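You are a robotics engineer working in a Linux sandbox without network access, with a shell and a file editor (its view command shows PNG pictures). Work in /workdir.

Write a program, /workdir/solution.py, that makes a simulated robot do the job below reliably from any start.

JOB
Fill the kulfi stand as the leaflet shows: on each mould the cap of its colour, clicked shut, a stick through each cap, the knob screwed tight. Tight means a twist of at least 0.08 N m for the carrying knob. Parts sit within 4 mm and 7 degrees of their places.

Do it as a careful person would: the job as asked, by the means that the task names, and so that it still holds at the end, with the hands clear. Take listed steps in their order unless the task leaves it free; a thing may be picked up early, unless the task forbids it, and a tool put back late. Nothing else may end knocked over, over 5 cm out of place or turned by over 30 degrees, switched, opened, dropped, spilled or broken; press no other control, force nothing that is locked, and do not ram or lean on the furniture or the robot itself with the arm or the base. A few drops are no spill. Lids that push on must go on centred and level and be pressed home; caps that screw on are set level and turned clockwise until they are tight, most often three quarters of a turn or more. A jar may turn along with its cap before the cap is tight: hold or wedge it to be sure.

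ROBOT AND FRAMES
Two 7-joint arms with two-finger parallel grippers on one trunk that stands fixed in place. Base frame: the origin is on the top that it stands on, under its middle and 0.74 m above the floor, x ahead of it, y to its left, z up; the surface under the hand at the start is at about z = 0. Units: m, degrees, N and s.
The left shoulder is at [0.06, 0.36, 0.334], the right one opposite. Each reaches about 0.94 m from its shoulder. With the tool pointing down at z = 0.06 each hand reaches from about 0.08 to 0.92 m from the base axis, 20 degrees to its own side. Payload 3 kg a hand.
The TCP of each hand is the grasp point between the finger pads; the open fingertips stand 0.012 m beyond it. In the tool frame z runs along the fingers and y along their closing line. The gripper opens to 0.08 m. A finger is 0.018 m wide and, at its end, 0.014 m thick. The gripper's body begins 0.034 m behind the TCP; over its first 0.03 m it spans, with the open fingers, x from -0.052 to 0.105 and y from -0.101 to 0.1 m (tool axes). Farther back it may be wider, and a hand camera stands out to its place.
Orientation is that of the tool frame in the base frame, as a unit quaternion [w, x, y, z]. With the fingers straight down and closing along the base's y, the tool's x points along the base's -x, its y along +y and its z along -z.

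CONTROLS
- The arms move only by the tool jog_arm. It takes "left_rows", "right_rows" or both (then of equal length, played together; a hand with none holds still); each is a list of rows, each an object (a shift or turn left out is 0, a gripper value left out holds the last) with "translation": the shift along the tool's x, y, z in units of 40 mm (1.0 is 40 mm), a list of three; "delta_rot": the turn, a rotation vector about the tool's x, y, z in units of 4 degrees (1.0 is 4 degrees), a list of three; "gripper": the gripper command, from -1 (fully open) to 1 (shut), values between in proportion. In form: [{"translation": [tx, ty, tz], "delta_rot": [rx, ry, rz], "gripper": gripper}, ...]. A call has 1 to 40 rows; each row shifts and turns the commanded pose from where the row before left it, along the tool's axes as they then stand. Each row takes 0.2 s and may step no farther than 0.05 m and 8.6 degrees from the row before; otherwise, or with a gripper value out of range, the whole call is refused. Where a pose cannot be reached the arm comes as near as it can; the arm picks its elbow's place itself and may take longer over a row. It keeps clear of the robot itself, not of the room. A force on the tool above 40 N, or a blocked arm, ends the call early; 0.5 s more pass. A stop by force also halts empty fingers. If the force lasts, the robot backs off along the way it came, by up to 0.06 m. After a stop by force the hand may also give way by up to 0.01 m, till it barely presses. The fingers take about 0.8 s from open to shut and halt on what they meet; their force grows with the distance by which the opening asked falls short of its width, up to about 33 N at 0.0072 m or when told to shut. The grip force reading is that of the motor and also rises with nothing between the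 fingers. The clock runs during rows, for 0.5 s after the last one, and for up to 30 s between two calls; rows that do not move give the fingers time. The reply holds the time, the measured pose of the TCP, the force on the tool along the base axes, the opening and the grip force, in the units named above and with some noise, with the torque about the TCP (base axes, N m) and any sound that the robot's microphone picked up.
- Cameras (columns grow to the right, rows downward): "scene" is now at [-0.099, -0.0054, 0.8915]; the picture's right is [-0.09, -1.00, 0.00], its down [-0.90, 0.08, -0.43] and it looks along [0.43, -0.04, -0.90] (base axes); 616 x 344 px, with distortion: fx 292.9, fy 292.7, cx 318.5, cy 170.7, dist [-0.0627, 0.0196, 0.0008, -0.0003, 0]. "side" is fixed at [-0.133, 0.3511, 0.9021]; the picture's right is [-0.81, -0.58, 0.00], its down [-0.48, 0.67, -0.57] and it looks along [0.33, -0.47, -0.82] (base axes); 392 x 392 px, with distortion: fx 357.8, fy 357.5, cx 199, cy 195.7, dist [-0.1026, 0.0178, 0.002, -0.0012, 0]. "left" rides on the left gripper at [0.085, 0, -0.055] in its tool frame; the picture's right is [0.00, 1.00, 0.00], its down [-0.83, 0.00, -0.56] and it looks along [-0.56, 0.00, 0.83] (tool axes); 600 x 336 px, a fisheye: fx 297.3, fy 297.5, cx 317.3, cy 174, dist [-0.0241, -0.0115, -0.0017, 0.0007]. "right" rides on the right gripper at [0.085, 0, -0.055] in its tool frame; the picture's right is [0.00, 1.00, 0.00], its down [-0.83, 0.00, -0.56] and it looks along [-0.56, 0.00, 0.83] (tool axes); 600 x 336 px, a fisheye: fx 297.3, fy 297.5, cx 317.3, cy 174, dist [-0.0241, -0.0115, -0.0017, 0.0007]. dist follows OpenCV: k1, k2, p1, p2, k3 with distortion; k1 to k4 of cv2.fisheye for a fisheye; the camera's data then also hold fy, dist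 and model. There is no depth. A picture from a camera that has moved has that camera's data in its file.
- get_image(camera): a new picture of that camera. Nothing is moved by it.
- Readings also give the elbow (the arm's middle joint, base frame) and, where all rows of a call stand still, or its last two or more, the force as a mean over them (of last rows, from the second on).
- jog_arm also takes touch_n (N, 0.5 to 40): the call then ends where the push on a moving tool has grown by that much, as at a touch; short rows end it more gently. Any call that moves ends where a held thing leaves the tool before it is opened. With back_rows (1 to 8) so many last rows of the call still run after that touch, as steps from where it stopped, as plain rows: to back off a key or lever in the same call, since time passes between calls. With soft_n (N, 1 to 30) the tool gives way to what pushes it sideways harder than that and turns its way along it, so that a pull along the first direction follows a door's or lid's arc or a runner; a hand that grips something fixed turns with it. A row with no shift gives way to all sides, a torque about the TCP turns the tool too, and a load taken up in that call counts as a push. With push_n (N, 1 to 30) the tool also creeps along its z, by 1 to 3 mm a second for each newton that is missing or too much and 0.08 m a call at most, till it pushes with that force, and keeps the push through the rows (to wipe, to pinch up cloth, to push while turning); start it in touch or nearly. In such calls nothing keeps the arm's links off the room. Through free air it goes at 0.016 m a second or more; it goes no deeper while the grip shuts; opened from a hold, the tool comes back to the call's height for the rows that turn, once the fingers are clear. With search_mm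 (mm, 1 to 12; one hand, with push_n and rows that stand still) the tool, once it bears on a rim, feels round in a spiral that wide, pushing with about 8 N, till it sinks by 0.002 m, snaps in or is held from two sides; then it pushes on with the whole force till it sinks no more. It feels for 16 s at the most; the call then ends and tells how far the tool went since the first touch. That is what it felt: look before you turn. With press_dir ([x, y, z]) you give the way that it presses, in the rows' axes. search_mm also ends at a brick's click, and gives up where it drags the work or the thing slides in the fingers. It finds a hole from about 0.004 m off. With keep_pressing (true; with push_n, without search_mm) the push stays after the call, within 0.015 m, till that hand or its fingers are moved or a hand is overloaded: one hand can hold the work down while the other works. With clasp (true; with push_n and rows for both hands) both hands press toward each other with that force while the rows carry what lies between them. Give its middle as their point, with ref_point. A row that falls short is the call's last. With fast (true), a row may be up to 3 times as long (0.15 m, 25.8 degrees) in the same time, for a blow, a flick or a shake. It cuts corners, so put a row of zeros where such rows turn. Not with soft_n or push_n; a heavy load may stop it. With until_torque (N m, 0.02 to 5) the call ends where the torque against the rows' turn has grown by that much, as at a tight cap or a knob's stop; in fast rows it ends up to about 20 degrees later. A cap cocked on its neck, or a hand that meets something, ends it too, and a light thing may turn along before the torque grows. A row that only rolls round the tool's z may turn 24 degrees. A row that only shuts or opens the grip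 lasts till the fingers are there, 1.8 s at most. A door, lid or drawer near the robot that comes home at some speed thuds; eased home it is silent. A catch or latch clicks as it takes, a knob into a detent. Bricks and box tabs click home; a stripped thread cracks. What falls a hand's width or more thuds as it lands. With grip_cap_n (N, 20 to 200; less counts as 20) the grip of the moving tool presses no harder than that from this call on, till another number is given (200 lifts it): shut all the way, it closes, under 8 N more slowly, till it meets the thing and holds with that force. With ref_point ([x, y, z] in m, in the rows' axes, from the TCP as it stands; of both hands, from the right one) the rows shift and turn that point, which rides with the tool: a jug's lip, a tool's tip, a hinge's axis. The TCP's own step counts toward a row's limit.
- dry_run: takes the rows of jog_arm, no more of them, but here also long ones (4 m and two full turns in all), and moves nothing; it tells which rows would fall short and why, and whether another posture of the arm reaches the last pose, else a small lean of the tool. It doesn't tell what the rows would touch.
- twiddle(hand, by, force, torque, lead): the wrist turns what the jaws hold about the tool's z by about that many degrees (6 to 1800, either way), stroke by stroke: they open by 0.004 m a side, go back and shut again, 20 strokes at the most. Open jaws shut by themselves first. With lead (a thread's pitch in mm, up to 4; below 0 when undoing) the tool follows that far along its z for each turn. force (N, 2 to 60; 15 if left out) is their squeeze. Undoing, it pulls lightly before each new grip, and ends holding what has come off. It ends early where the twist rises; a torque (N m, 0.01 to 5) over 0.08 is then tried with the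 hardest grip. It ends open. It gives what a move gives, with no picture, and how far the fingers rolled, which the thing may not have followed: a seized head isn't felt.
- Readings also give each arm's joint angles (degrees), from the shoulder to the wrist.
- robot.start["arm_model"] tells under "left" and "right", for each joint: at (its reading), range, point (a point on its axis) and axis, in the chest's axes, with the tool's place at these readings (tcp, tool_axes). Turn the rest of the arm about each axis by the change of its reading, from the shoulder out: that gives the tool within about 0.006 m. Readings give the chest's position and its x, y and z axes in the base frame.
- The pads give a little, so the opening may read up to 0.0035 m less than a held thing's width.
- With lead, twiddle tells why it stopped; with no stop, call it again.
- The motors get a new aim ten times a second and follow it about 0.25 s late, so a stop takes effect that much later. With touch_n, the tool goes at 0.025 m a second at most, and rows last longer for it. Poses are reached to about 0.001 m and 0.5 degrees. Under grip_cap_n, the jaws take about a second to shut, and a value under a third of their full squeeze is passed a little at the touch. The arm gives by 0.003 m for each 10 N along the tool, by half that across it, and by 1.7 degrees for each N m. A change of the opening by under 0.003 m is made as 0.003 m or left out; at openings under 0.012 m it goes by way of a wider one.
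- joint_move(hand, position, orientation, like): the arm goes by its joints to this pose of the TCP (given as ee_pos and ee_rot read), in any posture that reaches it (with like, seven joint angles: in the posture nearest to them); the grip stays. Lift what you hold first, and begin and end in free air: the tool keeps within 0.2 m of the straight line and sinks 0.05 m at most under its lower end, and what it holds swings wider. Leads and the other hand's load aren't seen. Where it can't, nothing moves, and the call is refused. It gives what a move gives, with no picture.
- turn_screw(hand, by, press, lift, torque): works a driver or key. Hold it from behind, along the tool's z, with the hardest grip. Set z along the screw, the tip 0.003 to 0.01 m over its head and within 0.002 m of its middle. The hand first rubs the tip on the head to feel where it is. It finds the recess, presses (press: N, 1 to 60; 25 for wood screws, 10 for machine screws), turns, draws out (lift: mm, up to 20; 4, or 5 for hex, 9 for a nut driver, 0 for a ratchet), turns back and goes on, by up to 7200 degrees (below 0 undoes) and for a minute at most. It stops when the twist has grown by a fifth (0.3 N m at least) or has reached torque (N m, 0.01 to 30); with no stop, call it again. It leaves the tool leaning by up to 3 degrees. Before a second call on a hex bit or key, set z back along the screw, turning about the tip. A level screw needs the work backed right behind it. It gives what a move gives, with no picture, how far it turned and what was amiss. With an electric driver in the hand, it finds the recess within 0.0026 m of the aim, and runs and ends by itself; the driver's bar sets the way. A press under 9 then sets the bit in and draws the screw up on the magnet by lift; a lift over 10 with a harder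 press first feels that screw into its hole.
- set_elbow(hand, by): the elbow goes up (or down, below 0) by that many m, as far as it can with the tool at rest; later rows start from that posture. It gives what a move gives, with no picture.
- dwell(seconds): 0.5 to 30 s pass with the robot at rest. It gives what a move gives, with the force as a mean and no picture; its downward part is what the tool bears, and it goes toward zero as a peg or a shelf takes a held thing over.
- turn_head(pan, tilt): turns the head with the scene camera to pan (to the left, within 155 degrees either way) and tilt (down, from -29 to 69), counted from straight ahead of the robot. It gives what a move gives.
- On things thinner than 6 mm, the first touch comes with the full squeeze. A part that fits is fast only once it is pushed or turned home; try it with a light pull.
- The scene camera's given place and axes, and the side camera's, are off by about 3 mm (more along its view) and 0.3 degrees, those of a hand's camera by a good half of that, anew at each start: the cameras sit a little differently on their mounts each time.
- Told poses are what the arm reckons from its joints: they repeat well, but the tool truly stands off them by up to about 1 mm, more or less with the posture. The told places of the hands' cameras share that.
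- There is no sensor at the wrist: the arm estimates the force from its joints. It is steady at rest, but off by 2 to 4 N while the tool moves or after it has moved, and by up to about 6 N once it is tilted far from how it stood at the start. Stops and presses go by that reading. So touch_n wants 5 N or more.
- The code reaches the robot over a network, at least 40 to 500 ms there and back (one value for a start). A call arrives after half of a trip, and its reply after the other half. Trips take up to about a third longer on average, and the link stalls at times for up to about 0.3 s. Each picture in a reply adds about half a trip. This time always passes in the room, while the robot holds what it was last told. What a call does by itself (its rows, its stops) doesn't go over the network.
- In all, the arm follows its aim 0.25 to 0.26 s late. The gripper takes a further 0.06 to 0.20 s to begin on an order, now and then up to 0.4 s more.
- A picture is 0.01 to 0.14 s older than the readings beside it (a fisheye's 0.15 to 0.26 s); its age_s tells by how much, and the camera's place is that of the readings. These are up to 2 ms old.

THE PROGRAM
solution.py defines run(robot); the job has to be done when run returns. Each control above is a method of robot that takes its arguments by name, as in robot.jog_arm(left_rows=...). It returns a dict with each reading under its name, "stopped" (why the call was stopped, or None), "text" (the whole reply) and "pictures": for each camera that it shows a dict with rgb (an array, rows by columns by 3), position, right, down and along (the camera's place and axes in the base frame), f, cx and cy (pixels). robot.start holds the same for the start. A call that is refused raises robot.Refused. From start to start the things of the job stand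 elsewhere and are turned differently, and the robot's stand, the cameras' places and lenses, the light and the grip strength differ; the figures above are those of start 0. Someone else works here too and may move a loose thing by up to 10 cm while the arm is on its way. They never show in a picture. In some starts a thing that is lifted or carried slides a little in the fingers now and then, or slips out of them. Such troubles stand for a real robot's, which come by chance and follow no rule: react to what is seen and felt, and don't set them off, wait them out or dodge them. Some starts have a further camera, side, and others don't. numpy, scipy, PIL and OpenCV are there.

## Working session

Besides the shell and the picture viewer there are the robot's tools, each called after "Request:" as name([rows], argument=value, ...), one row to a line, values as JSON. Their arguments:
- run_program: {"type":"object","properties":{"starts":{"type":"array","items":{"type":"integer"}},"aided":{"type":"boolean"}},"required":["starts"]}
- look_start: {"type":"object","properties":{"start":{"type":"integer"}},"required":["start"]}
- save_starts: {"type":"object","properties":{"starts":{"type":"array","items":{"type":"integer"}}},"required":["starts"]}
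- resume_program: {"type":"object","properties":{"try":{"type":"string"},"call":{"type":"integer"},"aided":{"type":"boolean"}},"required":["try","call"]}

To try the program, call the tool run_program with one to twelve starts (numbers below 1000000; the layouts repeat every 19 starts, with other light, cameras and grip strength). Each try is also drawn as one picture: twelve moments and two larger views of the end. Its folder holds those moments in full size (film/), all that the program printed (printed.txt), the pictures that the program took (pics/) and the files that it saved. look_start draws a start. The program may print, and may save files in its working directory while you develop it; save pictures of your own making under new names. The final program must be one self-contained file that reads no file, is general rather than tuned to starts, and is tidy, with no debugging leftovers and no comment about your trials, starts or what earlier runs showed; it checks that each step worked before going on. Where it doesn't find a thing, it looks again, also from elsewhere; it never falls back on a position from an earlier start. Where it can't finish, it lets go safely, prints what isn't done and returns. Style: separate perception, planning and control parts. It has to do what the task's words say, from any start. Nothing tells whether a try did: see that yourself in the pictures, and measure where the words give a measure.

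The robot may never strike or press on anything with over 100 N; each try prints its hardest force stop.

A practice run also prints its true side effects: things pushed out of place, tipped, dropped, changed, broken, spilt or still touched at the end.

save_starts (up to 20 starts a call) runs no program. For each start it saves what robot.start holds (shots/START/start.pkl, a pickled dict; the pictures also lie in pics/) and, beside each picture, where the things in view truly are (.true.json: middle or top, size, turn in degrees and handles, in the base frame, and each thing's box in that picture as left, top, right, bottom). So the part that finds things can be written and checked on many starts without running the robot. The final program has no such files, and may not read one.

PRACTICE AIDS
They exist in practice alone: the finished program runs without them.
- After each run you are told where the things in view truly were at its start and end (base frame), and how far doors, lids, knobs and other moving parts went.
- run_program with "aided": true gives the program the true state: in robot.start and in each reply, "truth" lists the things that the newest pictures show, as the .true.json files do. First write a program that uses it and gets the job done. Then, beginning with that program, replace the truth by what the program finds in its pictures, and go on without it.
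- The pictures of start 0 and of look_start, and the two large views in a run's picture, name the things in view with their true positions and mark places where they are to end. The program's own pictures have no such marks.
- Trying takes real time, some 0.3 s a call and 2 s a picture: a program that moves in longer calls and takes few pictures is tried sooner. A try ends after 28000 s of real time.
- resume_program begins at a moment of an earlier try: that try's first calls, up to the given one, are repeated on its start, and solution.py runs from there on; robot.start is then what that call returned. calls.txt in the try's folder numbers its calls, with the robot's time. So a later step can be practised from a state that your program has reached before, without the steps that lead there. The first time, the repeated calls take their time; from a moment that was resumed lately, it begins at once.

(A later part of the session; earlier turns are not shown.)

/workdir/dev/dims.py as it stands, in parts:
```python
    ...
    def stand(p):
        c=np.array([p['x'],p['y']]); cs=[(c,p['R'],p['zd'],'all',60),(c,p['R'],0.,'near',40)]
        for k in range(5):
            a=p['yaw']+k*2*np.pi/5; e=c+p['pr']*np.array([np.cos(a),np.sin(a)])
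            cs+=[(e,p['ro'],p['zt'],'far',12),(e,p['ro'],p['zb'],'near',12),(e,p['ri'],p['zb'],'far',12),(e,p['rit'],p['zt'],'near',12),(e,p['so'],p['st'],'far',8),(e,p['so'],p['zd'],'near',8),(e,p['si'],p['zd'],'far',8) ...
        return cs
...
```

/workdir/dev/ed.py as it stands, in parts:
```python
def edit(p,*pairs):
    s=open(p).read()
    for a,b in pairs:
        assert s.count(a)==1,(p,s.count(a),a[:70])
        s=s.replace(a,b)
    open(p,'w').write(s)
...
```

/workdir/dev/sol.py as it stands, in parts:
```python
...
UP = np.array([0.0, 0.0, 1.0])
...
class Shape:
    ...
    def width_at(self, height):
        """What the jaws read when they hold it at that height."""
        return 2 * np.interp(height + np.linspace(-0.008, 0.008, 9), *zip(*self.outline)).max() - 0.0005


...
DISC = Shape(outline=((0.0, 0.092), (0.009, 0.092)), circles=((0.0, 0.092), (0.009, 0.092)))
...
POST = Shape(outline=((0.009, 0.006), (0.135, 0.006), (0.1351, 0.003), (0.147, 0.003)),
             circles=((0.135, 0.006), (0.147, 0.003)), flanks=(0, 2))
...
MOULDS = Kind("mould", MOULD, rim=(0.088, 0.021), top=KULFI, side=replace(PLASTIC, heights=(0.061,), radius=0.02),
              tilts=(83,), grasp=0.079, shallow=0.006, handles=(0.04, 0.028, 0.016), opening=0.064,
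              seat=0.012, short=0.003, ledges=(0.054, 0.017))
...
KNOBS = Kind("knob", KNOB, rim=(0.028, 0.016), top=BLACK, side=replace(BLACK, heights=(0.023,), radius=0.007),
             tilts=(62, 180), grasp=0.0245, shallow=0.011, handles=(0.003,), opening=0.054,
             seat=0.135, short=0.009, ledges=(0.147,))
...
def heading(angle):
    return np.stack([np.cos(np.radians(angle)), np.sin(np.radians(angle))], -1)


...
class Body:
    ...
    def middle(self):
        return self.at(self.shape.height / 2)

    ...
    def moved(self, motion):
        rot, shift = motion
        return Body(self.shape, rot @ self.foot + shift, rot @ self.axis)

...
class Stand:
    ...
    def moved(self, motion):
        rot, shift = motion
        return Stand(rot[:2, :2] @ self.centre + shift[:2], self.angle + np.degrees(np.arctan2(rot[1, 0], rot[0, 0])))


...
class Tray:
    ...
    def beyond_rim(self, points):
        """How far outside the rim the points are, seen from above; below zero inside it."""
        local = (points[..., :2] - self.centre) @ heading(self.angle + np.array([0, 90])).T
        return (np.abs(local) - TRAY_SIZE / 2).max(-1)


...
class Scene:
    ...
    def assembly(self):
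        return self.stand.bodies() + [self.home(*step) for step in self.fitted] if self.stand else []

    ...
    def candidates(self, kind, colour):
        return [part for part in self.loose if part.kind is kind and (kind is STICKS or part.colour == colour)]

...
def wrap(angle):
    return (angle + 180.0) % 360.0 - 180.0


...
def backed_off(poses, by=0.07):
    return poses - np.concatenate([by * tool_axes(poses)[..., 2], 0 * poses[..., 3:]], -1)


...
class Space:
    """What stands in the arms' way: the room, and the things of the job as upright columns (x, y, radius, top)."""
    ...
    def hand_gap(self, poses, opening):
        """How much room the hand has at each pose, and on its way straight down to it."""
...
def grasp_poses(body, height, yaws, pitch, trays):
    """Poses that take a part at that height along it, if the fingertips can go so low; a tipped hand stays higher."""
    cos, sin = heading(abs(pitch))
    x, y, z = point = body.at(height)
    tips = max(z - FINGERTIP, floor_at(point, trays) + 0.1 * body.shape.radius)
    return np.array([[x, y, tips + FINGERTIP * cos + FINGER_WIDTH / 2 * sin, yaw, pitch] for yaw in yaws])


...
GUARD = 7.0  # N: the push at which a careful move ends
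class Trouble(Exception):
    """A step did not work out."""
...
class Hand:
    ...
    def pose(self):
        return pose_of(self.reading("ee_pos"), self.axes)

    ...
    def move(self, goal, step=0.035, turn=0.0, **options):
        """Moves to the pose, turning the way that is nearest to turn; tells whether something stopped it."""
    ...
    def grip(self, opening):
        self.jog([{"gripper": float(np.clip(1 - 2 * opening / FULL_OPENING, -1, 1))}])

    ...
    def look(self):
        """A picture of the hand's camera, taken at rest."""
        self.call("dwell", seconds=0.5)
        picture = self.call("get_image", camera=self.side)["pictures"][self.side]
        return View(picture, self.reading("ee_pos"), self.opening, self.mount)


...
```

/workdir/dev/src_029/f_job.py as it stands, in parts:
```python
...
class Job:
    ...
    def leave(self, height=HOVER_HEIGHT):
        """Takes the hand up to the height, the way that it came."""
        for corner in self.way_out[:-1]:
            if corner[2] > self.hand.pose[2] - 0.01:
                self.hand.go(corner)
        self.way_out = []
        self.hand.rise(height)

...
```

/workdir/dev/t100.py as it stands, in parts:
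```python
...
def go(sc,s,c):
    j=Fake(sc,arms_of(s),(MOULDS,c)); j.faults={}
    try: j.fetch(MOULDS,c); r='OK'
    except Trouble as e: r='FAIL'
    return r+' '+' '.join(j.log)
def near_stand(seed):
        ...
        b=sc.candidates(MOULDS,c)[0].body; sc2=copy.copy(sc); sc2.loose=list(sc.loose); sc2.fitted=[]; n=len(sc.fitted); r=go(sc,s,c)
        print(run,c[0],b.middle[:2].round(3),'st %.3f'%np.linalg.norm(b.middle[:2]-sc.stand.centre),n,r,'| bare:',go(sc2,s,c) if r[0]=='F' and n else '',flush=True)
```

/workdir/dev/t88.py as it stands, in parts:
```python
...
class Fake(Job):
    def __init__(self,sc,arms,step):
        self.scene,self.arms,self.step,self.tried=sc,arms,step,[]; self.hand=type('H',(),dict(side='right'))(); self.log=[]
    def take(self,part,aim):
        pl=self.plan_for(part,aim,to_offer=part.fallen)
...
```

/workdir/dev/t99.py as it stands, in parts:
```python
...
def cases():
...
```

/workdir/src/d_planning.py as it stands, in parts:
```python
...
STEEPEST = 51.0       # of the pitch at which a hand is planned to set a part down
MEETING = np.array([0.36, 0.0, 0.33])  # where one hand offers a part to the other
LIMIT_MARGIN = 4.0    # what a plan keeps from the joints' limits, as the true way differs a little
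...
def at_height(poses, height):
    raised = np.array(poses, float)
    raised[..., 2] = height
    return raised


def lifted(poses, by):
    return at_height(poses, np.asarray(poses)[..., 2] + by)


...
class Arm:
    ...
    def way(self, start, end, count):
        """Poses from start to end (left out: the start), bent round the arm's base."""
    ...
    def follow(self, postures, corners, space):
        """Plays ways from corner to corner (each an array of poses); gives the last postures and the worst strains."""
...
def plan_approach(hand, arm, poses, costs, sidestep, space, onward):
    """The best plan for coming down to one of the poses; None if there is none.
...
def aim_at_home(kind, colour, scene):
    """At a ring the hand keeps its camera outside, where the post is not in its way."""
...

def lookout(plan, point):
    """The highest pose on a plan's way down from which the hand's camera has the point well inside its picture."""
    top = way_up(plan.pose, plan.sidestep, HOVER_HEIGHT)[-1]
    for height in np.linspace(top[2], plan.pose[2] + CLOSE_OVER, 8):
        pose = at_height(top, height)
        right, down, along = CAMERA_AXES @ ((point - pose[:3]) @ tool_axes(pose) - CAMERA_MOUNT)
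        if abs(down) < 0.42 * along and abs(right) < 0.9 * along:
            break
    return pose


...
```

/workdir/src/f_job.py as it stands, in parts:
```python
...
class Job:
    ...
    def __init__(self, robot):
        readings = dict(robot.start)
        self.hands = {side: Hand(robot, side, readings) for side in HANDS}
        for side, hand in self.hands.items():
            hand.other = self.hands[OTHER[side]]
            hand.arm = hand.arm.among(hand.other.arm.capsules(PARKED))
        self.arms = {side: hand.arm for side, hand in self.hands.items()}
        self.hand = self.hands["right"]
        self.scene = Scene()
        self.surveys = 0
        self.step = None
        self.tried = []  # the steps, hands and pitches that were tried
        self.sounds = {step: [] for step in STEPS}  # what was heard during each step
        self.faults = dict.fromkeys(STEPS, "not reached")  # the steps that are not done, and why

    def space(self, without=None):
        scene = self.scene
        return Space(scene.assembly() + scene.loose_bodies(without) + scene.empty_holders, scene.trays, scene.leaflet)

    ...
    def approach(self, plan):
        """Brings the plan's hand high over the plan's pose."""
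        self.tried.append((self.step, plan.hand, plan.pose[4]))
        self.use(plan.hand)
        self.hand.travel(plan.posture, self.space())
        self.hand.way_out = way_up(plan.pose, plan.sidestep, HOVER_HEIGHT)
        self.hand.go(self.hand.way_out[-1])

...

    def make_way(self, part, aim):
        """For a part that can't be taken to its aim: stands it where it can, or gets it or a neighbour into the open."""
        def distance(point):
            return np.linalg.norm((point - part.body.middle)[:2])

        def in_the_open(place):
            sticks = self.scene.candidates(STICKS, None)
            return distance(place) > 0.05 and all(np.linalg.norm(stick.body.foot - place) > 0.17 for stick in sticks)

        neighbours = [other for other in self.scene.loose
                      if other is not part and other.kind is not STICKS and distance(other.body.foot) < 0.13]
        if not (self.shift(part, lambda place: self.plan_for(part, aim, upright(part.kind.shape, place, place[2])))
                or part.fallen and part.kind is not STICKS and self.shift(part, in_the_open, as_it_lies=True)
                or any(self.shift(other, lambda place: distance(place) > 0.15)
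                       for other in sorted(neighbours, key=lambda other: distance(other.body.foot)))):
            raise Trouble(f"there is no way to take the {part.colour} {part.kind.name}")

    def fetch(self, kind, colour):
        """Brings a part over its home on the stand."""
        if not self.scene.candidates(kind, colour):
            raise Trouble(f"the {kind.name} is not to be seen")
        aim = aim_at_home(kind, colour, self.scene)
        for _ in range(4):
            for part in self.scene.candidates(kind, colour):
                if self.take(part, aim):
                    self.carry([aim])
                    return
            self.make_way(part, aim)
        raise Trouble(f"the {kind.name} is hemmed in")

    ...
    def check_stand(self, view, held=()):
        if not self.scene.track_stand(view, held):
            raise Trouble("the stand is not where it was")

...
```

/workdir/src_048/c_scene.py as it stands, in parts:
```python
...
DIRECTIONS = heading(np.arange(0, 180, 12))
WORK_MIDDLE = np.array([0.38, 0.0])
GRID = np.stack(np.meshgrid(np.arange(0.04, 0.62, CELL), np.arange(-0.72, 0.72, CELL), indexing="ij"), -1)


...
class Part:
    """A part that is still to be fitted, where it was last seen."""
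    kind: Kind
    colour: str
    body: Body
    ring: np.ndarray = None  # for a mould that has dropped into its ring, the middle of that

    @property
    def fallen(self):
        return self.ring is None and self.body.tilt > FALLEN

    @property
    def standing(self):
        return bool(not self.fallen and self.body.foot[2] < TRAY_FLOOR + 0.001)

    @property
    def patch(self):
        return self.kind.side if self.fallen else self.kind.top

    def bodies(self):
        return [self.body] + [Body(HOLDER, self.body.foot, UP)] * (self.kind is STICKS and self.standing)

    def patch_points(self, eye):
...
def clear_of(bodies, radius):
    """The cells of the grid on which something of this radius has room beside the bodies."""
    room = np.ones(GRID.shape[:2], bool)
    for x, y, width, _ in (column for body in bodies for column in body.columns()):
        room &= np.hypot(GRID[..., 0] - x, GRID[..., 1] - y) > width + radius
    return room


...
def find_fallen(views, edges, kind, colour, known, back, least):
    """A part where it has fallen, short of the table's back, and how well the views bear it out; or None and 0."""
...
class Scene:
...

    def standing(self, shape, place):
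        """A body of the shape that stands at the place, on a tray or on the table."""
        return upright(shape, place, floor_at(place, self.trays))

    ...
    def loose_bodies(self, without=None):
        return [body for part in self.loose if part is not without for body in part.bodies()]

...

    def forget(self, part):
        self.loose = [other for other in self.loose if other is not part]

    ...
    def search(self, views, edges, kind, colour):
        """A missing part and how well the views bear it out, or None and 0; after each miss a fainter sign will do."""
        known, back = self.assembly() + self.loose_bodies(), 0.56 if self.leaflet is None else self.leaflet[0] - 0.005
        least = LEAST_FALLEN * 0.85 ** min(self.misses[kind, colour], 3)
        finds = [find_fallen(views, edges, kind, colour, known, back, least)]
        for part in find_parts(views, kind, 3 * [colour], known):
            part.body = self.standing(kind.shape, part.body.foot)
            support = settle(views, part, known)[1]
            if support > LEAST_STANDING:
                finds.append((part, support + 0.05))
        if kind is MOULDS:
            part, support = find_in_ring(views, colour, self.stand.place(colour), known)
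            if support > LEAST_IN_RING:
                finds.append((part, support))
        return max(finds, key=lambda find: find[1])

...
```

```bash
cd /workdir; export OMP_NUM_THREADS=1 OPENBLAS_NUM_THREADS=1; cat > dev/t101.py <<'E'
from t100 import *
def room(b,sp):
    out=-1
    for h,sh in ((0.079,0.006),(0.04,0.006),(0.016,0.006)):
        for p in (0,-26,26,38,-38):
            out=max(out,sp.hand_gap(backed_off(grasp_poses(b,h,b.bearing+np.array([-5,5,175,185]),p,sp.trays),sh),0.064).max())
            if out>0.005: return out
    return out
def free(b0,b,sc):
    pts=np.vstack([(b0.at(h)*(1-t)+t*b.at(h)) for h in (0,0.03,0.06,0.088) for t in (0.25,0.5,0.75,1)]); p0=b0.at(np.array([0,0.03,0.06,0.088])[:,None])
    f=lambda q:np.array([np.linalg.norm(q[:,:2]-sc.stand.centre,axis=1).min()-0.107,sc.leaflet[0]-q[:,0].max()-0.012,min(np.abs(t.beyond_rim(q)).min() for t in sc.trays)-0.015,q[:,0].min()-0.15])
    return (f(pts)>np.minimum(f(p0),0)-0.002).all()
import itertools
R=[]
for run,c,sc,s in itertools.chain(list(cases())[:4],itertools.islice(near_stand(5),int(sys.argv[1]))):
    b=sc.candidates(MOULDS,c)[0].body; sp=Space(sc.assembly(),sc.trays,sc.leaflet)
    if room(b,sp)>0.004 and run[0]=='L': continue
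    u=np.r_[heading(b.bearing),0]; out=np.cross(UP,u); out*=np.sign(out[:2]@(b.middle[:2]-sc.stand.centre)); I=np.eye(3)
    ax=[d for d in (-.12,-.09,-.06,-.03,.03,.06,.09,.12) if free(b,b.moved((I,d*u)),sc) and room(b.moved((I,d*u)),sp)>0.004]
    la=[d for d in (.015,.03,.045,.06) if free(b,b.moved((I,d*out)),sc) and room(b.moved((I,d*out)),sp)>0.004]
    push=[]
    for sg in (-1,1):
        at=b.at(0.044-sg*(0.044+0.02)); push.append(max(sp.hand_gap(np.array([[*at[:2],0.012+0.012*np.cos(np.radians(p))+0.009*abs(np.sin(np.radians(p)))+0.006,y,p] for y in b.bearing+np.arange(0,360,45)]),0.0).max() for p in (0,-14,-26,26,38)))
    ax2=[d for d in ax if push[int(d>0)]>0.004]
    R.append([bool(ax),bool(ax2),bool(la),bool(ax or la)])
    if run[0]!='L': print(run,c,ax,la,np.round(push,3))
print(len(R),np.mean(R,0))
E
timeout 570 python3 dev/t101.py 150
```

```text
046_start143 yellow [0.03, 0.06, 0.09] [0.015, 0.03] [0.028 0.009]
046_start143 pink [] [] [-0.001  0.006]
047_start149 white [-0.12] [] [0.012 0.006]
047_start151 white [] [] [0.005 0.006]
94 [0.8191 0.766  0.3511 0.8298]
```

```bash
cd /workdir; export OMP_NUM_THREADS=1 OPENBLAS_NUM_THREADS=1; python3 - <<'E'
s=open('dev/t101.py').read(); s=s[:s.index('import itertools')]
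open('dev/t102.py','w').write(s+'''
import itertools
R=[]
for run,c,sc,s in itertools.chain(list(cases())[:4],itertools.islice(near_stand(5),int(sys.argv[1]))):
    b=sc.candidates(MOULDS,c)[0].body; sp=Space(sc.assembly(),sc.trays,sc.leaflet); c0=sc.stand.centre.copy()
    if room(b,sp)>0.004 and run[0]=='L': continue
    away=np.degrees(np.arctan2(*(c0-b.middle[:2])[::-1])); row=[]
    for d in (0.044,0.07,0.1):
        ok=[]
        for a in away+np.array([0,-25,25,-50,50,-75,75]):
            sc.stand.centre=c0+d*heading(a); rim=np.c_[sc.stand.centre+0.098*heading(np.arange(0,360,15)),np.zeros(24)]
            if min(t.beyond_rim(rim).min() for t in sc.trays)<0 or rim[:,0].max()>sc.leaflet[0] or sc.stand.centre[0]<0.27: continue
            if room(b,Space(sc.assembly(),sc.trays,sc.leaflet))>0.004: ok.append(round(wrap(a))); break
        row.append(bool(ok))
    row.append(room(b,Space([],sc.trays,sc.leaflet))>0.004)
    R.append(row)
    if run[0]!='L': print(run,c,row,[(t.centre.round(2),t.angle) for t in sc.trays],sc.leaflet)
R=np.array(R); print(len(R),[R[:,:k+1].any(1).mean().round(2) for k in range(4)])
''')
E
timeout 570 python3 dev/t102.py 150
```

```text
046_start143 yellow [True, True, False, np.True_] [(array([ 0.32, -0.19]), np.float64(0.0)), (array([0.33, 0.4 ]), np.float64(0.0))] [0.498 0.098]
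046_start143 pink [True, True, False, np.True_] [(array([ 0.32, -0.19]), np.float64(0.0)), (array([0.33, 0.4 ]), np.float64(0.0))] [0.498 0.098]
047_start149 white [True, True, False, np.True_] [(array([0.36, 0.4 ]), np.float64(0.0)), (array([ 0.35, -0.19]), np.float64(6.0))] [0.55 0.02]
047_start151 white [False, False, False, np.False_] [(array([0.38, 0.2 ]), np.float64(0.0)), (array([ 0.35, -0.4 ]), np.float64(-3.0))] [ 0.55  -0.096]
94 [np.float64(0.94), np.float64(0.94), np.float64(0.94), np.float64(0.94)]
```

```bash
cd /workdir; export OMP_NUM_THREADS=1 OPENBLAS_NUM_THREADS=1; python3 - <<'E'
import sys; sys.path.insert(0,'dev')
from ed import *
edit('src/c_scene.py',
("""WORK_MIDDLE = np.array([0.38, 0.0])
""","""WORK_MIDDLE = np.array([0.38, 0.0])
ASIDE = 0.042  # how far the stand may be moved out of a part's way
"""),
('''    @property
    def patch(self):
        return self.kind.side if self.fallen else self.kind.top
''','''    @property
    def patch(self):
        return self.kind.side if self.fallen else self.kind.top

    def crowds(self, centre):
        """Whether a stand with that centre may leave the hand no room to take it."""
        return np.linalg.norm(self.body.middle[:2] - centre) < DISC.radius + 0.085
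'''),
('''    def standing(self, shape, place):
''','''    @property
    def back(self):
        """How far ahead the free table ends."""
        return 0.56 if self.leaflet is None else self.leaflet[0] - 0.005

    def standing(self, shape, place):
'''),
("""        known, back = self.assembly() + self.loose_bodies(), 0.56 if self.leaflet is None else self.leaflet[0] - 0.005
""","""        known = self.assembly() + self.loose_bodies()
"""),
("find_fallen(views, edges, kind, colour, known, back, least)]","find_fallen(views, edges, kind, colour, known, self.back, least)]"),
('''    def forget(self, part):
''','''    def place_aside(self, origin, part):
        """The free place for the stand, close to the origin, that is farthest from the part."""
        room = [clear_of(self.loose_bodies(), DISC.radius), np.linalg.norm(GRID - origin, axis=2) < ASIDE,
                GRID[..., 0] < self.back - DISC.radius, *(tray.beyond_rim(GRID) > DISC.radius + 0.006 for tray in self.trays)]
        places = np.vstack([GRID[np.all(room, 0)], origin])
        return places[np.linalg.norm(places - part.body.middle[:2], axis=1).argmax()]

    def forget(self, part):
'''))
edit('src/d_planning.py',
("""MEETING = np.array""","""POST_HOLD = 0.13      # of the TCP, where a hand holds the stand by its post
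MEETING = np.array"""),
('''def lookout(plan, point):
''','''def plan_stand_move(arms, space, centre, goal):
    """The best plan for taking the stand by its post and bringing it to the goal; None if there is none."""
    def plan_with(hand, arm):
        def onward(postures, starts):
            return arm.follow(postures, [starts, starts + np.r_[goal - centre, 0, 0, 0]], space)[1]

        return plan_approach(hand, arm, poses, np.zeros(len(poses)), np.zeros(2), space, onward)

    poses = np.array([[*centre, POST_HOLD, yaw, 0.0] for yaw in range(-180, 180, 30)])
    return min(filter(None, map(plan_with, arms, arms.values())), key=lambda plan: plan.cost, default=None)


def lookout(plan, point):
'''))
edit('src/f_job.py',
("""        self.surveys = 0
""","""        self.origin = None  # where the stand belongs, while it is moved aside
        self.surveys = 0
"""),
('''    def make_way(self, part, aim):
        """For a part that can't be taken to its aim: stands it where it can, or gets it or a neighbour into the open."""
''','''    def move_stand(self, goal):
        """Carries the stand by its bare post to the goal, just off the table; tells whether there was a way."""
        scene = self.scene
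        plan = (KNOBS, "black") not in scene.fitted and plan_stand_move(self.arms, self.space(), scene.stand.centre, goal)
        if not plan:
            return False
        self.approach(plan)
        hand = self.hand
        hand.grip(KNOBS.opening)
        self.check_stand(hand.look())
        hand.go(np.r_[scene.stand.centre, plan.pose[2:]])
        try:
            hand.grip(0.0)
            if abs(hand.opening - POST.width_at(POST_HOLD)) > 0.003:
                raise Trouble("the post is not between the fingers")
            hand.go(lifted(hand.pose, 0.005))
            hand.move(np.r_[goal, hand.pose[2:]], touch_n=GUARD)
            hand.go(at_height(hand.pose, POST_HOLD), step=0.002)
            scene.stand = replace(scene.stand, centre=hand.pose[:2])
        finally:
            hand.grip(KNOBS.opening)
        hand.leave()
        self.check_stand(hand.look())
        return True

    def move_stand_from(self, part):
        """Moves the stand a little away from a part that is close to it; tells whether it did."""
        centre = self.scene.stand.centre
        origin = centre if self.origin is None else self.origin
        goal = self.scene.place_aside(origin, part)
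        if not part.crowds(origin) or np.linalg.norm(goal - centre) < 0.01:
            return False
        self.origin = origin
        return self.move_stand(goal)

    def put_stand_back(self):
        if self.origin is not None and not any(part.crowds(self.origin) for part in self.scene.loose):
            origin, self.origin = self.origin, None
            self.move_stand(origin)

    def make_way(self, part, aim):
        """For a part that can't be taken to its aim: stands it where it can, lays it in the open, or clears its sides."""
'''),
("""                       for other in sorted(neighbours, key=lambda other: distance(other.body.foot)))):
""","""                       for other in sorted(neighbours, key=lambda other: distance(other.body.foot)))
                or self.move_stand_from(part)):
"""),
("""        aim = aim_at_home(kind, colour, self.scene)
        for _ in range(4):
""","""        for _ in range(6):
            self.put_stand_back()
            aim = aim_at_home(kind, colour, self.scene)
"""))
edit('dev/t88.py',("self.log=[]\n","self.log=[]; self.origin=None\n    def move_stand(self,goal):\n        pl=plan_stand_move(self.arms,self.space(),self.scene.stand.centre,goal)\n        if pl: self.log.append(f'STAND{((goal-self.scene.stand.centre)*1000).round().astype(int)}'); self.scene.stand=replace(self.scene.stand,centre=goal)\n        return bool(pl)\n"))
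edit('dev/t100.py',("""n,r,'| bare:',go(sc2,s,c) if r[0]=='F' and n else '',flush""","n,r,flush"))
E
awk 'length>124{print FILENAME": "FNR}' src/*.py
(timeout 570 python3 dev/t100.py 1 > /tmp/a1.txt 2>&1 &) ; sleep 3; timeout 200 python3 dev/t100.py real; timeout 370 python3 dev/t100.py 2 > /tmp/a2.txt; sleep 5; cat /tmp/a1.txt /tmp/a2.txt | grep -c . ; cat /tmp/a1.txt /tmp/a2.txt | grep -c "OK.*STAND";  cat /tmp/a1.txt /tmp/a2.txt | grep -v " OK" | cut -c1-130
```

```text
src/c_scene.py: 414
046_start143 y [0.22  0.183] st 0.183 3 OK STAND[ 36 -20] stand:ym/h79s0p38 take-upright
046_start143 p [0.412 0.217] st 0.172 3 FAIL STAND[-21 -36]
047_start149 w [0.432 0.205] st 0.116 3 OK STAND[-29 -30] stand:wm/h79s0p38 STAND[29 30] take-upright
047_start151 w [ 0.497 -0.006] st 0.165 3 FAIL STAND[-31 -28]
33
19
L1 w [0.371 0.116] st 0.159 3 FAIL STAND[ 11 -40]
L1 p [0.485 0.073] st 0.152 4 FAIL STAND[-31 -28]
L18 y [0.386 0.022] st 0.151 0 FAIL stand:wm/h79s0p0 STAND[ 11 -40]
L9 p [0.344 0.084] st 0.150 4 FAIL STAND[ 31 -28]
```

```bash
cd /workdir; diff -q src src_048; grep -n "def move_stand\|def put_stand_back\|def place_aside\|def plan_stand_move\|def crowds" src/*.py; awk 'length>124{print FILENAME": "FNR}' src/*.py; ls runs | tail -3
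```

```text
Files src/a_model.py and src_048/a_model.py differ
Files src/c_scene.py and src_048/c_scene.py differ
Files src/d_planning.py and src_048/d_planning.py differ
Files src/e_control.py and src_048/e_control.py differ
Files src/f_job.py and src_048/f_job.py differ
src/c_scene.py:165:    def crowds(self, centre):
src/c_scene.py:411:    def place_aside(self, origin, part):
src/d_planning.py:586:def plan_stand_move(arms, space, centre, goal):
src/f_job.py:208:    def move_stand(self, goal):
src/f_job.py:233:    def move_stand_from(self, part):
src/f_job.py:243:    def put_stand_back(self):
src/c_scene.py: 414
049_start157
049_start163
049_start165
```

```bash
cd /workdir && ls src dev | head -150 && wc -l src/* && awk 'length > 124 {print FILENAME": "FNR}' src/*.py && cat dev/build.sh
```

```text
dev:
a.png
b.png
band.pkl
build.sh
c1.py
c2.py
cam.py
cap.png
cases.pkl
cfg.py
cfg17.py
col.pkl
dims.py
dims2.py
dims3.py
e1.py
e10.py
e11.py
e12.py
e13.py
e14.py
e15.py
e16.py
e17.py
e18.py
e2.py
e3.py
e4.py
e5.py
e6.py
e7.py
e8.py
e9.py
ed.py
fall.py
final_043.py
fing.py
fing2.py
harness.py
k0.png
k1.png
k2.png
k3.png
k4.png
k5.png
kin.py
knob.png
logsheet.py
lying.pkl
mont.py
mont0.png
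mont12.png
mont18.png
mont2.py
mont6.png
mont_left0.png
mont_left12.png
mont_right0.png
mont_right12.png
mould.png
o1.txt
o2.txt
par0.pkl
pic.py
pp.py
prof.pkl
res61.pkl
room.pkl
sc205.pkl
seg.sh
sheet.py
sol.py
src_029
stick.png
sum.py
t1.py
t10.py
t100.py
t101.py
t102.py
t11.py
t12.py
t13.py
t14.py
t15.py
t16.py
t17.py
t18.py
t19.py
t2.py
t20.py
t21.py
t22.py
t23.py
t24.py
t25.py
t26.py
t27.py
t28.py
t29.py
t3.py
t30.py
t31.py
t32.py
t33.py
t34.py
t35.py
t36.py
t37.py
t38.py
t39.py
t4.py
t40.py
t41.py
t42.py
t43.py
t44.py
t45.py
t46.py
t47.py
t48.py
t49.py
t5.py
t50.py
t51.py
t52.py
t53.py
t54.py
t55.py
t56.py
t57.py
t58.py
t59.py
t6.py
t60.py
t61.py
t62.py
t63.py
t64.py
t65.py
t66.py
t67.py
t68.py
t69.py
t7.py
t70.py
t71.py
t72.py
t73.py
   131 src/a_model.py
   277 src/b_vision.py
   570 src/c_scene.py
   614 src/d_planning.py
   199 src/e_control.py
   450 src/f_job.py
  2241 total
src/c_scene.py: 414
#!/bin/bash
# usage: build.sh [extra dev files]   (no args: clean final build)
cd /workdir; cat src/[a-z]_*.py "$@" > solution.py; python3 -c "import ast;ast.parse(open('solution.py').read())"
```

```bash
cd /workdir && cat src/f_job.py
```

```text
# ======================================================================================
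# The job
# ======================================================================================

SURVEY_PLACES = np.array([[0.39, 0.07, 0.35], [0.29, 0.21, 0.35], [0.39, 0.33, 0.35]])  # of the left hand
SURVEY_SHIFTS = np.array([[0.0, 0.0, 0.0], [-0.04, 0.05, -0.03], [0.03, -0.04, 0.03]])
TIGHT = 0.15  # N m
ROUNDS, TRIES_IN_A_ROW = 3, 3


class Job:
    """Takes the parts to the stand one by one, with one hand at a time."""

    def __init__(self, robot):
        readings = dict(robot.start)
        self.hands = {side: Hand(robot, side, readings) for side in HANDS}
        for side, hand in self.hands.items():
            hand.other = self.hands[OTHER[side]]
            hand.arm = hand.arm.among(hand.other.arm.capsules(PARKED))
        self.arms = {side: hand.arm for side, hand in self.hands.items()}
        self.hand = self.hands["right"]
        self.scene = Scene()
        self.origin = None  # where the stand belongs, while it is moved aside
        self.surveys = 0
        self.step = None
        self.tried = []  # the steps, hands and pitches that were tried
        self.sounds = {step: [] for step in STEPS}  # what was heard during each step
        self.faults = dict.fromkeys(STEPS, "not reached")  # the steps that are not done, and why

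    def space(self, without=None):
        scene = self.scene
        return Space(scene.assembly() + scene.loose_bodies(without) + scene.empty_holders, scene.trays, scene.leaflet)

    # ---- looking about

    def get_ready(self):
        for hand in self.hands.values():
            hand.rise(0.34)
            hand.go(np.r_[min(hand.pose[0], 0.42), hand.pose[1:]])
            mount, support = find_mount(hand.look())
            if support > 0.4:
                hand.mount = mount
        self.use("left")

    def use(self, side):
        """Goes on with that hand; the other one is parked, unless it offers a part."""
        self.hand = self.hands[side]
        if not self.hand.other.held:
            self.hand.other.travel(PARKED, self.space())

    def survey(self):
        """Looks over the whole table with both hands, each time from other places."""
        places, views = SURVEY_PLACES + SURVEY_SHIFTS[self.surveys % len(SURVEY_SHIFTS)], []
        self.surveys += 1
        for side in sorted(HANDS, key=lambda side: side != self.hand.side):
            self.use(side)
            for place in places[::-1] if views else places:
                posture = plan_view(self.hand.arm, place * [1, 1 if side == "left" else -1, 1], self.space())
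                if posture is not None:
                    self.hand.travel(posture, self.space())
                    views.append(self.hand.look())
        self.scene.take_survey(views)

    # ---- taking, carrying and setting down

    def plan_for(self, part, aim, body=None, to_offer=False):
        """The best plan for taking a part to the aim, from where it is or else from where that body is."""
        def bias(hand, pitch):
            return 0.8 * (hand != self.hand.side) + 0.7 * self.tried.count((self.step, hand, pitch)) ** 2

        taken = Part(part.kind, part.colour, body) if body else part
        return plan_pick(self.arms, self.space(part), taken, aim, bias, to_offer)

    def approach(self, plan):
        """Brings the plan's hand high over the plan's pose."""
        self.tried.append((self.step, plan.hand, plan.pose[4]))
        self.use(plan.hand)
        self.hand.travel(plan.posture, self.space())
        self.hand.way_out = way_up(plan.pose, plan.sidestep, HOVER_HEIGHT)
        self.hand.go(self.hand.way_out[-1])

    def come_close(self, plan):
        """Goes on down to close over the plan's pose."""
        for corner in way_up(plan.pose, plan.sidestep, HOVER_HEIGHT)[-2:0:-1] + [lifted(plan.pose, CLOSE_OVER)]:
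            self.hand.go(corner)

    def sight(self, part, plan, views):
        """Adds a view of a part to the views, and sets the plan's pose to where the part is now."""
        bearing = part.body.bearing
        views.append(self.hand.look())
        if not self.scene.track_part(views, part):
            raise Trouble(f"the {part.colour} {part.kind.name} is not where it was")
        turn = wrap(part.body.bearing - bearing)
        yaw = plan.pose[3] + (turn if part.fallen and abs(turn) < 25 else 0.0)
        deep = grasp_poses(part.body, plan.height, [yaw], plan.pose[4], self.scene.trays)[0]
        plan.pose = backed_off(deep, plan.shallow)

    def grasp(self, part, plan):
        """Comes down on a part, looking twice on the way, and shuts the jaws on it."""
        self.approach(plan)
        hand, views = self.hand, []
        hand.grip(part.kind.opening)
        hand.go(lookout(plan, part.body.at(part.kind.rim[0]) if part.standing else plan.pose[:3]))
        self.sight(part, plan, views)
        self.come_close(plan)
        self.sight(part, plan, views)
        if hand.move(plan.pose, touch_n=GUARD) and hand.pose[2] > plan.pose[2] + 0.002:
            raise Trouble(f"the fingers met something beside the {part.colour} {part.kind.name}")
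        if part.ring is not None:
            hand.move(righting(part, plan.pose[None])[0][0], touch_n=GUARD)
        self.scene.take_up(part)
        hand.seize(part)

    def pick(self, part, plan):
        """Takes a loose part and lifts it clear of all else."""
        self.grasp(part, plan)
        if part.ring is not None:
            self.hand.go(righting(part, plan.pose[None])[1][0], step=0.004)
        self.hand.leave(carry_height(part.kind))
        self.hand.check_grip()

    def carry(self, aims):
        """Takes the lifted part over the aim that is best to reach; gives that aim."""
        hand, kind, space, options = self.hand, self.hand.held.kind, self.space(), []
        arm = hand.arm.without_margin()
        for aim in aims:
            ends, costs = aim.poses(kind, hand.held.body, space)
            if len(ends):
                goals, costs = plan_carries(arm, hand.posture[None], hand.pose[None], ends, costs, space)
                options.append((costs[0], goals[0], aim))
        cost, goal, aim = min(options, key=lambda option: option[0], default=(np.inf, None, None))
        if not np.isfinite(cost):
            raise Trouble(f"there is no way to carry the {kind.name}")
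        hand.go(at_height(goal, hand.pose[2]), turn=goal[3] - hand.pose[3])
        hand.check_grip()
        return aim

    def set_down(self, aims):
        """Sets the lifted part down at one of the aims."""
        hand, aim = self.hand, self.carry(aims)
        with suppress(Trouble):
            hand.look_at_held()
        hand.check_grip()
        rest = pose_for(hand.held.body, aim.foot, hand.pose[3], aim.tilt)
        hand.go(lifted(rest, CLOSE_OVER + 0.01))
        hand.feel_down(rest)
        body = hand.held_body() if aim.tilt else upright(hand.held.kind.shape, aim.foot, aim.foot[2])
        self.scene.loose.append(replace(hand.held, body=body))
        hand.release()
        hand.leave()

    def lay_back(self, plan):
        """Lays the held part back where that plan took it."""
        self.approach(plan)
        self.come_close(plan)
        self.hand.feel_down(plan.pose)
        self.hand.release()

    def hand_over(self, aim):
        """Holds the part upright between the arms, where the other hand takes it from above."""
        giver, part = self.hand, self.hand.held
        meeting = plan_handover(self.arms, giver.side, part, aim, self.space())
        if meeting is None:
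            raise Trouble(f"there is no way to hand the {part.kind.name} over")
        giver.travel(meeting[0], self.space())
        giver.check_grip()
        self.grasp(replace(part, body=giver.held_body()), meeting[1])
        giver.release()
        self.hand.leave()
        giver.go(backed_off(giver.pose))
        giver.travel(PARKED, self.space())
        self.hand.go(at_height(self.hand.pose, carry_height(part.kind)))
        self.hand.check_grip()

    def take(self, part, aim):
        """Gets a part upright into a hand, a fallen one by way of the other hand; tells whether there was a way."""
        fallen = part.fallen
        plan = self.plan_for(part, aim, to_offer=fallen)
        if plan is None and fallen and part.kind is STICKS:
            part.body = Body(STICK, part.body.at(STICK.height), -part.body.axis)
            plan = self.plan_for(part, aim, to_offer=True)
        if plan is None:
            return False
        self.pick(part, plan)
        try:
            if fallen:
                self.hand_over(aim)
        except Trouble:
            if self.hands[plan.hand].is_gripping():
                self.hand.leave()
                self.lay_back(plan)
            raise
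        return True

    def shift(self, part, suits, as_it_lies=False):
        """Stands or lays a part at a free place that suits; tells whether there was a way."""
        for place in self.scene.free_places(part.kind, part):
            aim = aim_at_rest(place, as_it_lies and part.body)
            plan = suits(place) and self.plan_for(part, aim)
            if plan:
                self.pick(part, plan)
                self.set_down([aim])
                return True
        return False

    def move_stand(self, goal):
        """Carries the stand by its bare post to the goal, just off the table; tells whether there was a way."""
        scene = self.scene
        plan = (KNOBS, "black") not in scene.fitted and plan_stand_move(self.arms, self.space(), scene.stand.centre, goal)
        if not plan:
            return False
        self.approach(plan)
        hand = self.hand
        hand.grip(KNOBS.opening)
        self.check_stand(hand.look())
        hand.go(np.r_[scene.stand.centre, plan.pose[2:]])
        try:
            hand.grip(0.0)
            if abs(hand.opening - POST.width_at(POST_HOLD)) > 0.003:
                raise Trouble("the post is not between the fingers")
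            hand.go(lifted(hand.pose, 0.005))
            hand.move(np.r_[goal, hand.pose[2:]], touch_n=GUARD)
            hand.go(at_height(hand.pose, POST_HOLD), step=0.002)
            scene.stand = replace(scene.stand, centre=hand.pose[:2])
        finally:
            hand.grip(KNOBS.opening)
        hand.leave()
        self.check_stand(hand.look())
        return True

    def move_stand_from(self, part):
        """Moves the stand a little away from a part that is close to it; tells whether it did."""
        centre = self.scene.stand.centre
        origin = centre if self.origin is None else self.origin
        goal = self.scene.place_aside(origin, part)
        if not part.crowds(origin) or np.linalg.norm(goal - centre) < 0.01:
            return False
        self.origin = origin
        return self.move_stand(goal)

    def put_stand_back(self):
        if self.origin is not None and not any(part.crowds(self.origin) for part in self.scene.loose):
            origin, self.origin = self.origin, None
            self.move_stand(origin)

    def make_way(self, part, aim):
        """For a part that can't be taken to its aim: stands it where it can, lays it in the open, or clears its sides."""
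        def distance(point):
            return np.linalg.norm((point - part.body.middle)[:2])

        def in_the_open(place):
            sticks = self.scene.candidates(STICKS, None)
            return distance(place) > 0.05 and all(np.linalg.norm(stick.body.foot - place) > 0.17 for stick in sticks)

        neighbours = [other for other in self.scene.loose
                      if other is not part and other.kind is not STICKS and distance(other.body.foot) < 0.13]
        if not (self.shift(part, lambda place: self.plan_for(part, aim, upright(part.kind.shape, place, place[2])))
                or part.fallen and part.kind is not STICKS and self.shift(part, in_the_open, as_it_lies=True)
                or any(self.shift(other, lambda place: distance(place) > 0.15)
                       for other in sorted(neighbours, key=lambda other: distance(other.body.foot)))
                or self.move_stand_from(part)):
            raise Trouble(f"there is no way to take the {part.colour} {part.kind.name}")

    def fetch(self, kind, colour):
        """Brings a part over its home on the stand."""
        if not self.scene.candidates(kind, colour):
            raise Trouble(f"the {kind.name} is not to be seen")
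        for _ in range(6):
            self.put_stand_back()
            aim = aim_at_home(kind, colour, self.scene)
            for part in self.scene.candidates(kind, colour):
                if self.take(part, aim):
                    self.carry([aim])
                    return
            self.make_way(part, aim)
        raise Trouble(f"the {kind.name} is hemmed in")

    # ---- fitting

    def check_stand(self, view, held=()):
        if not self.scene.track_stand(view, held):
            raise Trouble("the stand is not where it was")

    def line_up(self, colour):
        """Brings the held part's foot close over its place on the stand; gives the pose that has it home."""
        hand, kind = self.hand, self.hand.held.kind
        for attempt in range(5):
            view, body = hand.look_at_held()
            if kind is MOULDS and band_colour(view, body, colour) != colour:
                raise Trouble("the mould in the hand has another colour")
            self.check_stand(view, [body])
            foot, receiver = self.scene.home(kind, colour).foot, self.scene.receiver(kind, colour)
            if receiver and attempt:
                found, support = self.scene.locate(view, receiver, [body])
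                if support >= LEAST_SUPPORT:
                    foot[:2] = found.foot[:2]
            home = pose_for(hand.held.body, foot, hand.pose[3])
            if self.space().hand_gap(home[None], kind.opening)[0] < 0.0:
                raise Trouble(f"the {kind.name} has slid so far that the hand has no room at the stand")
            hand.go(lifted(home, waiting_height(kind) - kind.seat))
            if attempt and np.linalg.norm((foot - body.foot)[:2]) < 0.0015:
                break
        return home

    def lower(self, home):
        """Lowers the held part to its home, feeling round where it catches on a rim; tells whether it got there."""
        hand, kind = self.hand, self.hand.held.kind
        for level in (*kind.ledges, kind.seat):
            if hand.held_body().foot[2] < level - 0.003 or not hand.feel_down(lifted(home, level - kind.seat)):
                continue
            hand.check_grip()
            foot = hand.held_body().foot
            if foot[2] > kind.seat + kind.short and abs(foot[2] - level) < 0.004:
                hand.press(8, 2, search_mm=3)
                hand.check_grip()
                foot = hand.held_body().foot
                home = np.r_[hand.pose[:2], home[2:]]
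            if foot[2] <= kind.seat + kind.short or foot[2] > level - 0.003:
                return foot[2] <= kind.seat + kind.short
        return False

    def put_on(self, kind, colour):
        """Brings a part to the stand and lets go of it in its place."""
        self.fetch(kind, colour)
        hand = self.hand
        for _ in range(3):
            home = self.line_up(colour)
            if self.lower(home) or kind is not STICKS and hand.look_at_held()[1].foot[2] <= kind.seat + kind.short:
                foot = hand.held_body().foot
                hand.release()
                self.scene.fitted.append((kind, colour))
                return foot
            hand.rise(home[2] + waiting_height(kind) - kind.seat)
        raise Trouble(f"the {kind.name} did not go into its place")

    def check_home(self, kind, colour, short=0.0):
        """Looks whether a part is in its home, or at most that far short of it; notes and tells that."""
        view, scene = self.hand.look(), self.scene
        least = LEAST_AT_HOME if (kind, colour) in scene.fitted else SURELY_AT_HOME
        scene.fitted = [step for step in scene.fitted if step != (kind, colour)]
        self.check_stand(view)
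        if scene.evidence_at_home(view, kind, colour, short) >= least:
            scene.fitted.append((kind, colour))
        return (kind, colour) in scene.fitted

    def finds_at_home(self, kind, colour):
        """Brings an empty hand over a part's home; tells whether the part is in it."""
        plan = self.plan_for(Part(kind, colour, self.scene.home(kind, colour)), aim_at_home(kind, colour, self.scene))
        if plan is None:
            raise Trouble(f"there is no way to the {kind.name}")
        self.approach(plan)
        self.hand.grip(kind.opening)
        return self.check_home(kind, colour, kind.short)

    def fingertips_onto(self, point, opening):
        """Sets the fingertips on a level top at the point; gives how much higher than that they meet it."""
        top = np.r_[point + FINGERTIP * UP, self.hand.pose[3], 0.0]
        self.hand.go(lifted(top, 0.01))
        self.hand.grip(opening)
        if not self.hand.feel_down(top):
            raise Trouble("the fingertips met nothing")
        return self.hand.pose[2] - top[2]

    def click_shut(self, foot):
        for _ in range(2):
            self.fingertips_onto(np.r_[foot[:2], CAPS.seat + CAPS.rim[0]], 0.023)
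            self.hand.press(30, 2.4)
            if any("snap" in sound for sound in self.hand.sounds):
                return
        raise Trouble("the cap did not click")

    def screw_tight(self, foot):
        self.hand.go([*foot + KNOBS.grasp * UP, self.hand.pose[3], 0.0])
        if not any(self.hand.screw(900, TIGHT) for _ in range(5)):
            raise Trouble("the knob did not come tight")
        if self.fingertips_onto(np.r_[self.hand.pose[:2], KNOBS.seat + KNOB.height], 0.012) > 0.005:
            raise Trouble("the knob has jammed before it was down")

    def take_step(self, kind, colour):
        """Puts a part on, unless it was set on before or has fallen into its home, and makes it fast."""
        if self.scene.stand is None:
            raise Trouble("the stand is not to be seen")
        if ((kind, colour) in self.scene.fitted or self.scene.lacks(kind, colour)) and self.finds_at_home(kind, colour):
            foot = self.scene.home(kind, colour).foot
        else:
            foot = self.put_on(kind, colour)
        if kind is CAPS:
            self.click_shut(foot)
        if kind is KNOBS:
            self.screw_tight(foot)
        self.hand.leave()
        if not self.check_home(kind, colour):
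            raise Trouble(f"the {kind.name} is not to be seen on the stand")

    # ---- the whole

    def let_go(self):
        """Ends with the hands empty and clear; what is held is stood at a free place, or else lowered till it rests."""
        if self.hand.is_gripping():
            with suppress(Trouble):
                self.hand.leave(carry_height(self.hand.held.kind))
                self.use(self.hand.side)
                self.set_down([aim_at_rest(place) for place in self.scene.free_places(self.hand.held.kind)])
        for hand in (self.hand, self.hand.other):
            if hand.is_gripping():
                with suppress(Trouble):
                    hand.move(at_height(hand.pose, TRAY_FLOOR + FINGERTIP), touch_n=GUARD)
            if hand.held:
                hand.release()
            hand.leave()

    def attempt(self, kind, colour):
        """Takes a step; after a trouble it lets go and looks about anew."""
        self.step = kind, colour
        for hand in self.hands.values():
            hand.sounds = self.sounds[kind, colour]
        try:
            self.take_step(kind, colour)
            del self.faults[kind, colour]
        except Trouble as trouble:
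            print(f"{colour} {kind.name}: {trouble}; looking again")
            self.faults[kind, colour] = str(trouble)
            for remedy in (self.let_go, self.survey):
                with suppress(Trouble):
                    remedy()

    def do(self):
        """Takes the leaflet's steps kind by kind; one that keeps failing comes again after the others of its kind."""
        self.get_ready()
        self.survey()
        for kind in KINDS:
            colours = [colour for step_kind, colour in STEPS if step_kind is kind for _ in range(TRIES_IN_A_ROW)]
            for colour in ROUNDS * colours:
                if (BELOW.get(kind), colour) in self.faults:
                    self.faults[kind, colour] = f"its {BELOW[kind].name} is not done"
                elif (kind, colour) in self.faults:
                    self.attempt(kind, colour)
        self.hand.travel(PARKED, self.space())


def run(robot):
    job = Job(robot)
    try:
        job.do()
    except Trouble as trouble:
        print(f"Stopped: {trouble}")
    for (kind, colour), fault in job.faults.items():
        print(f"Not done: {colour} {kind.name} ({fault})")
```

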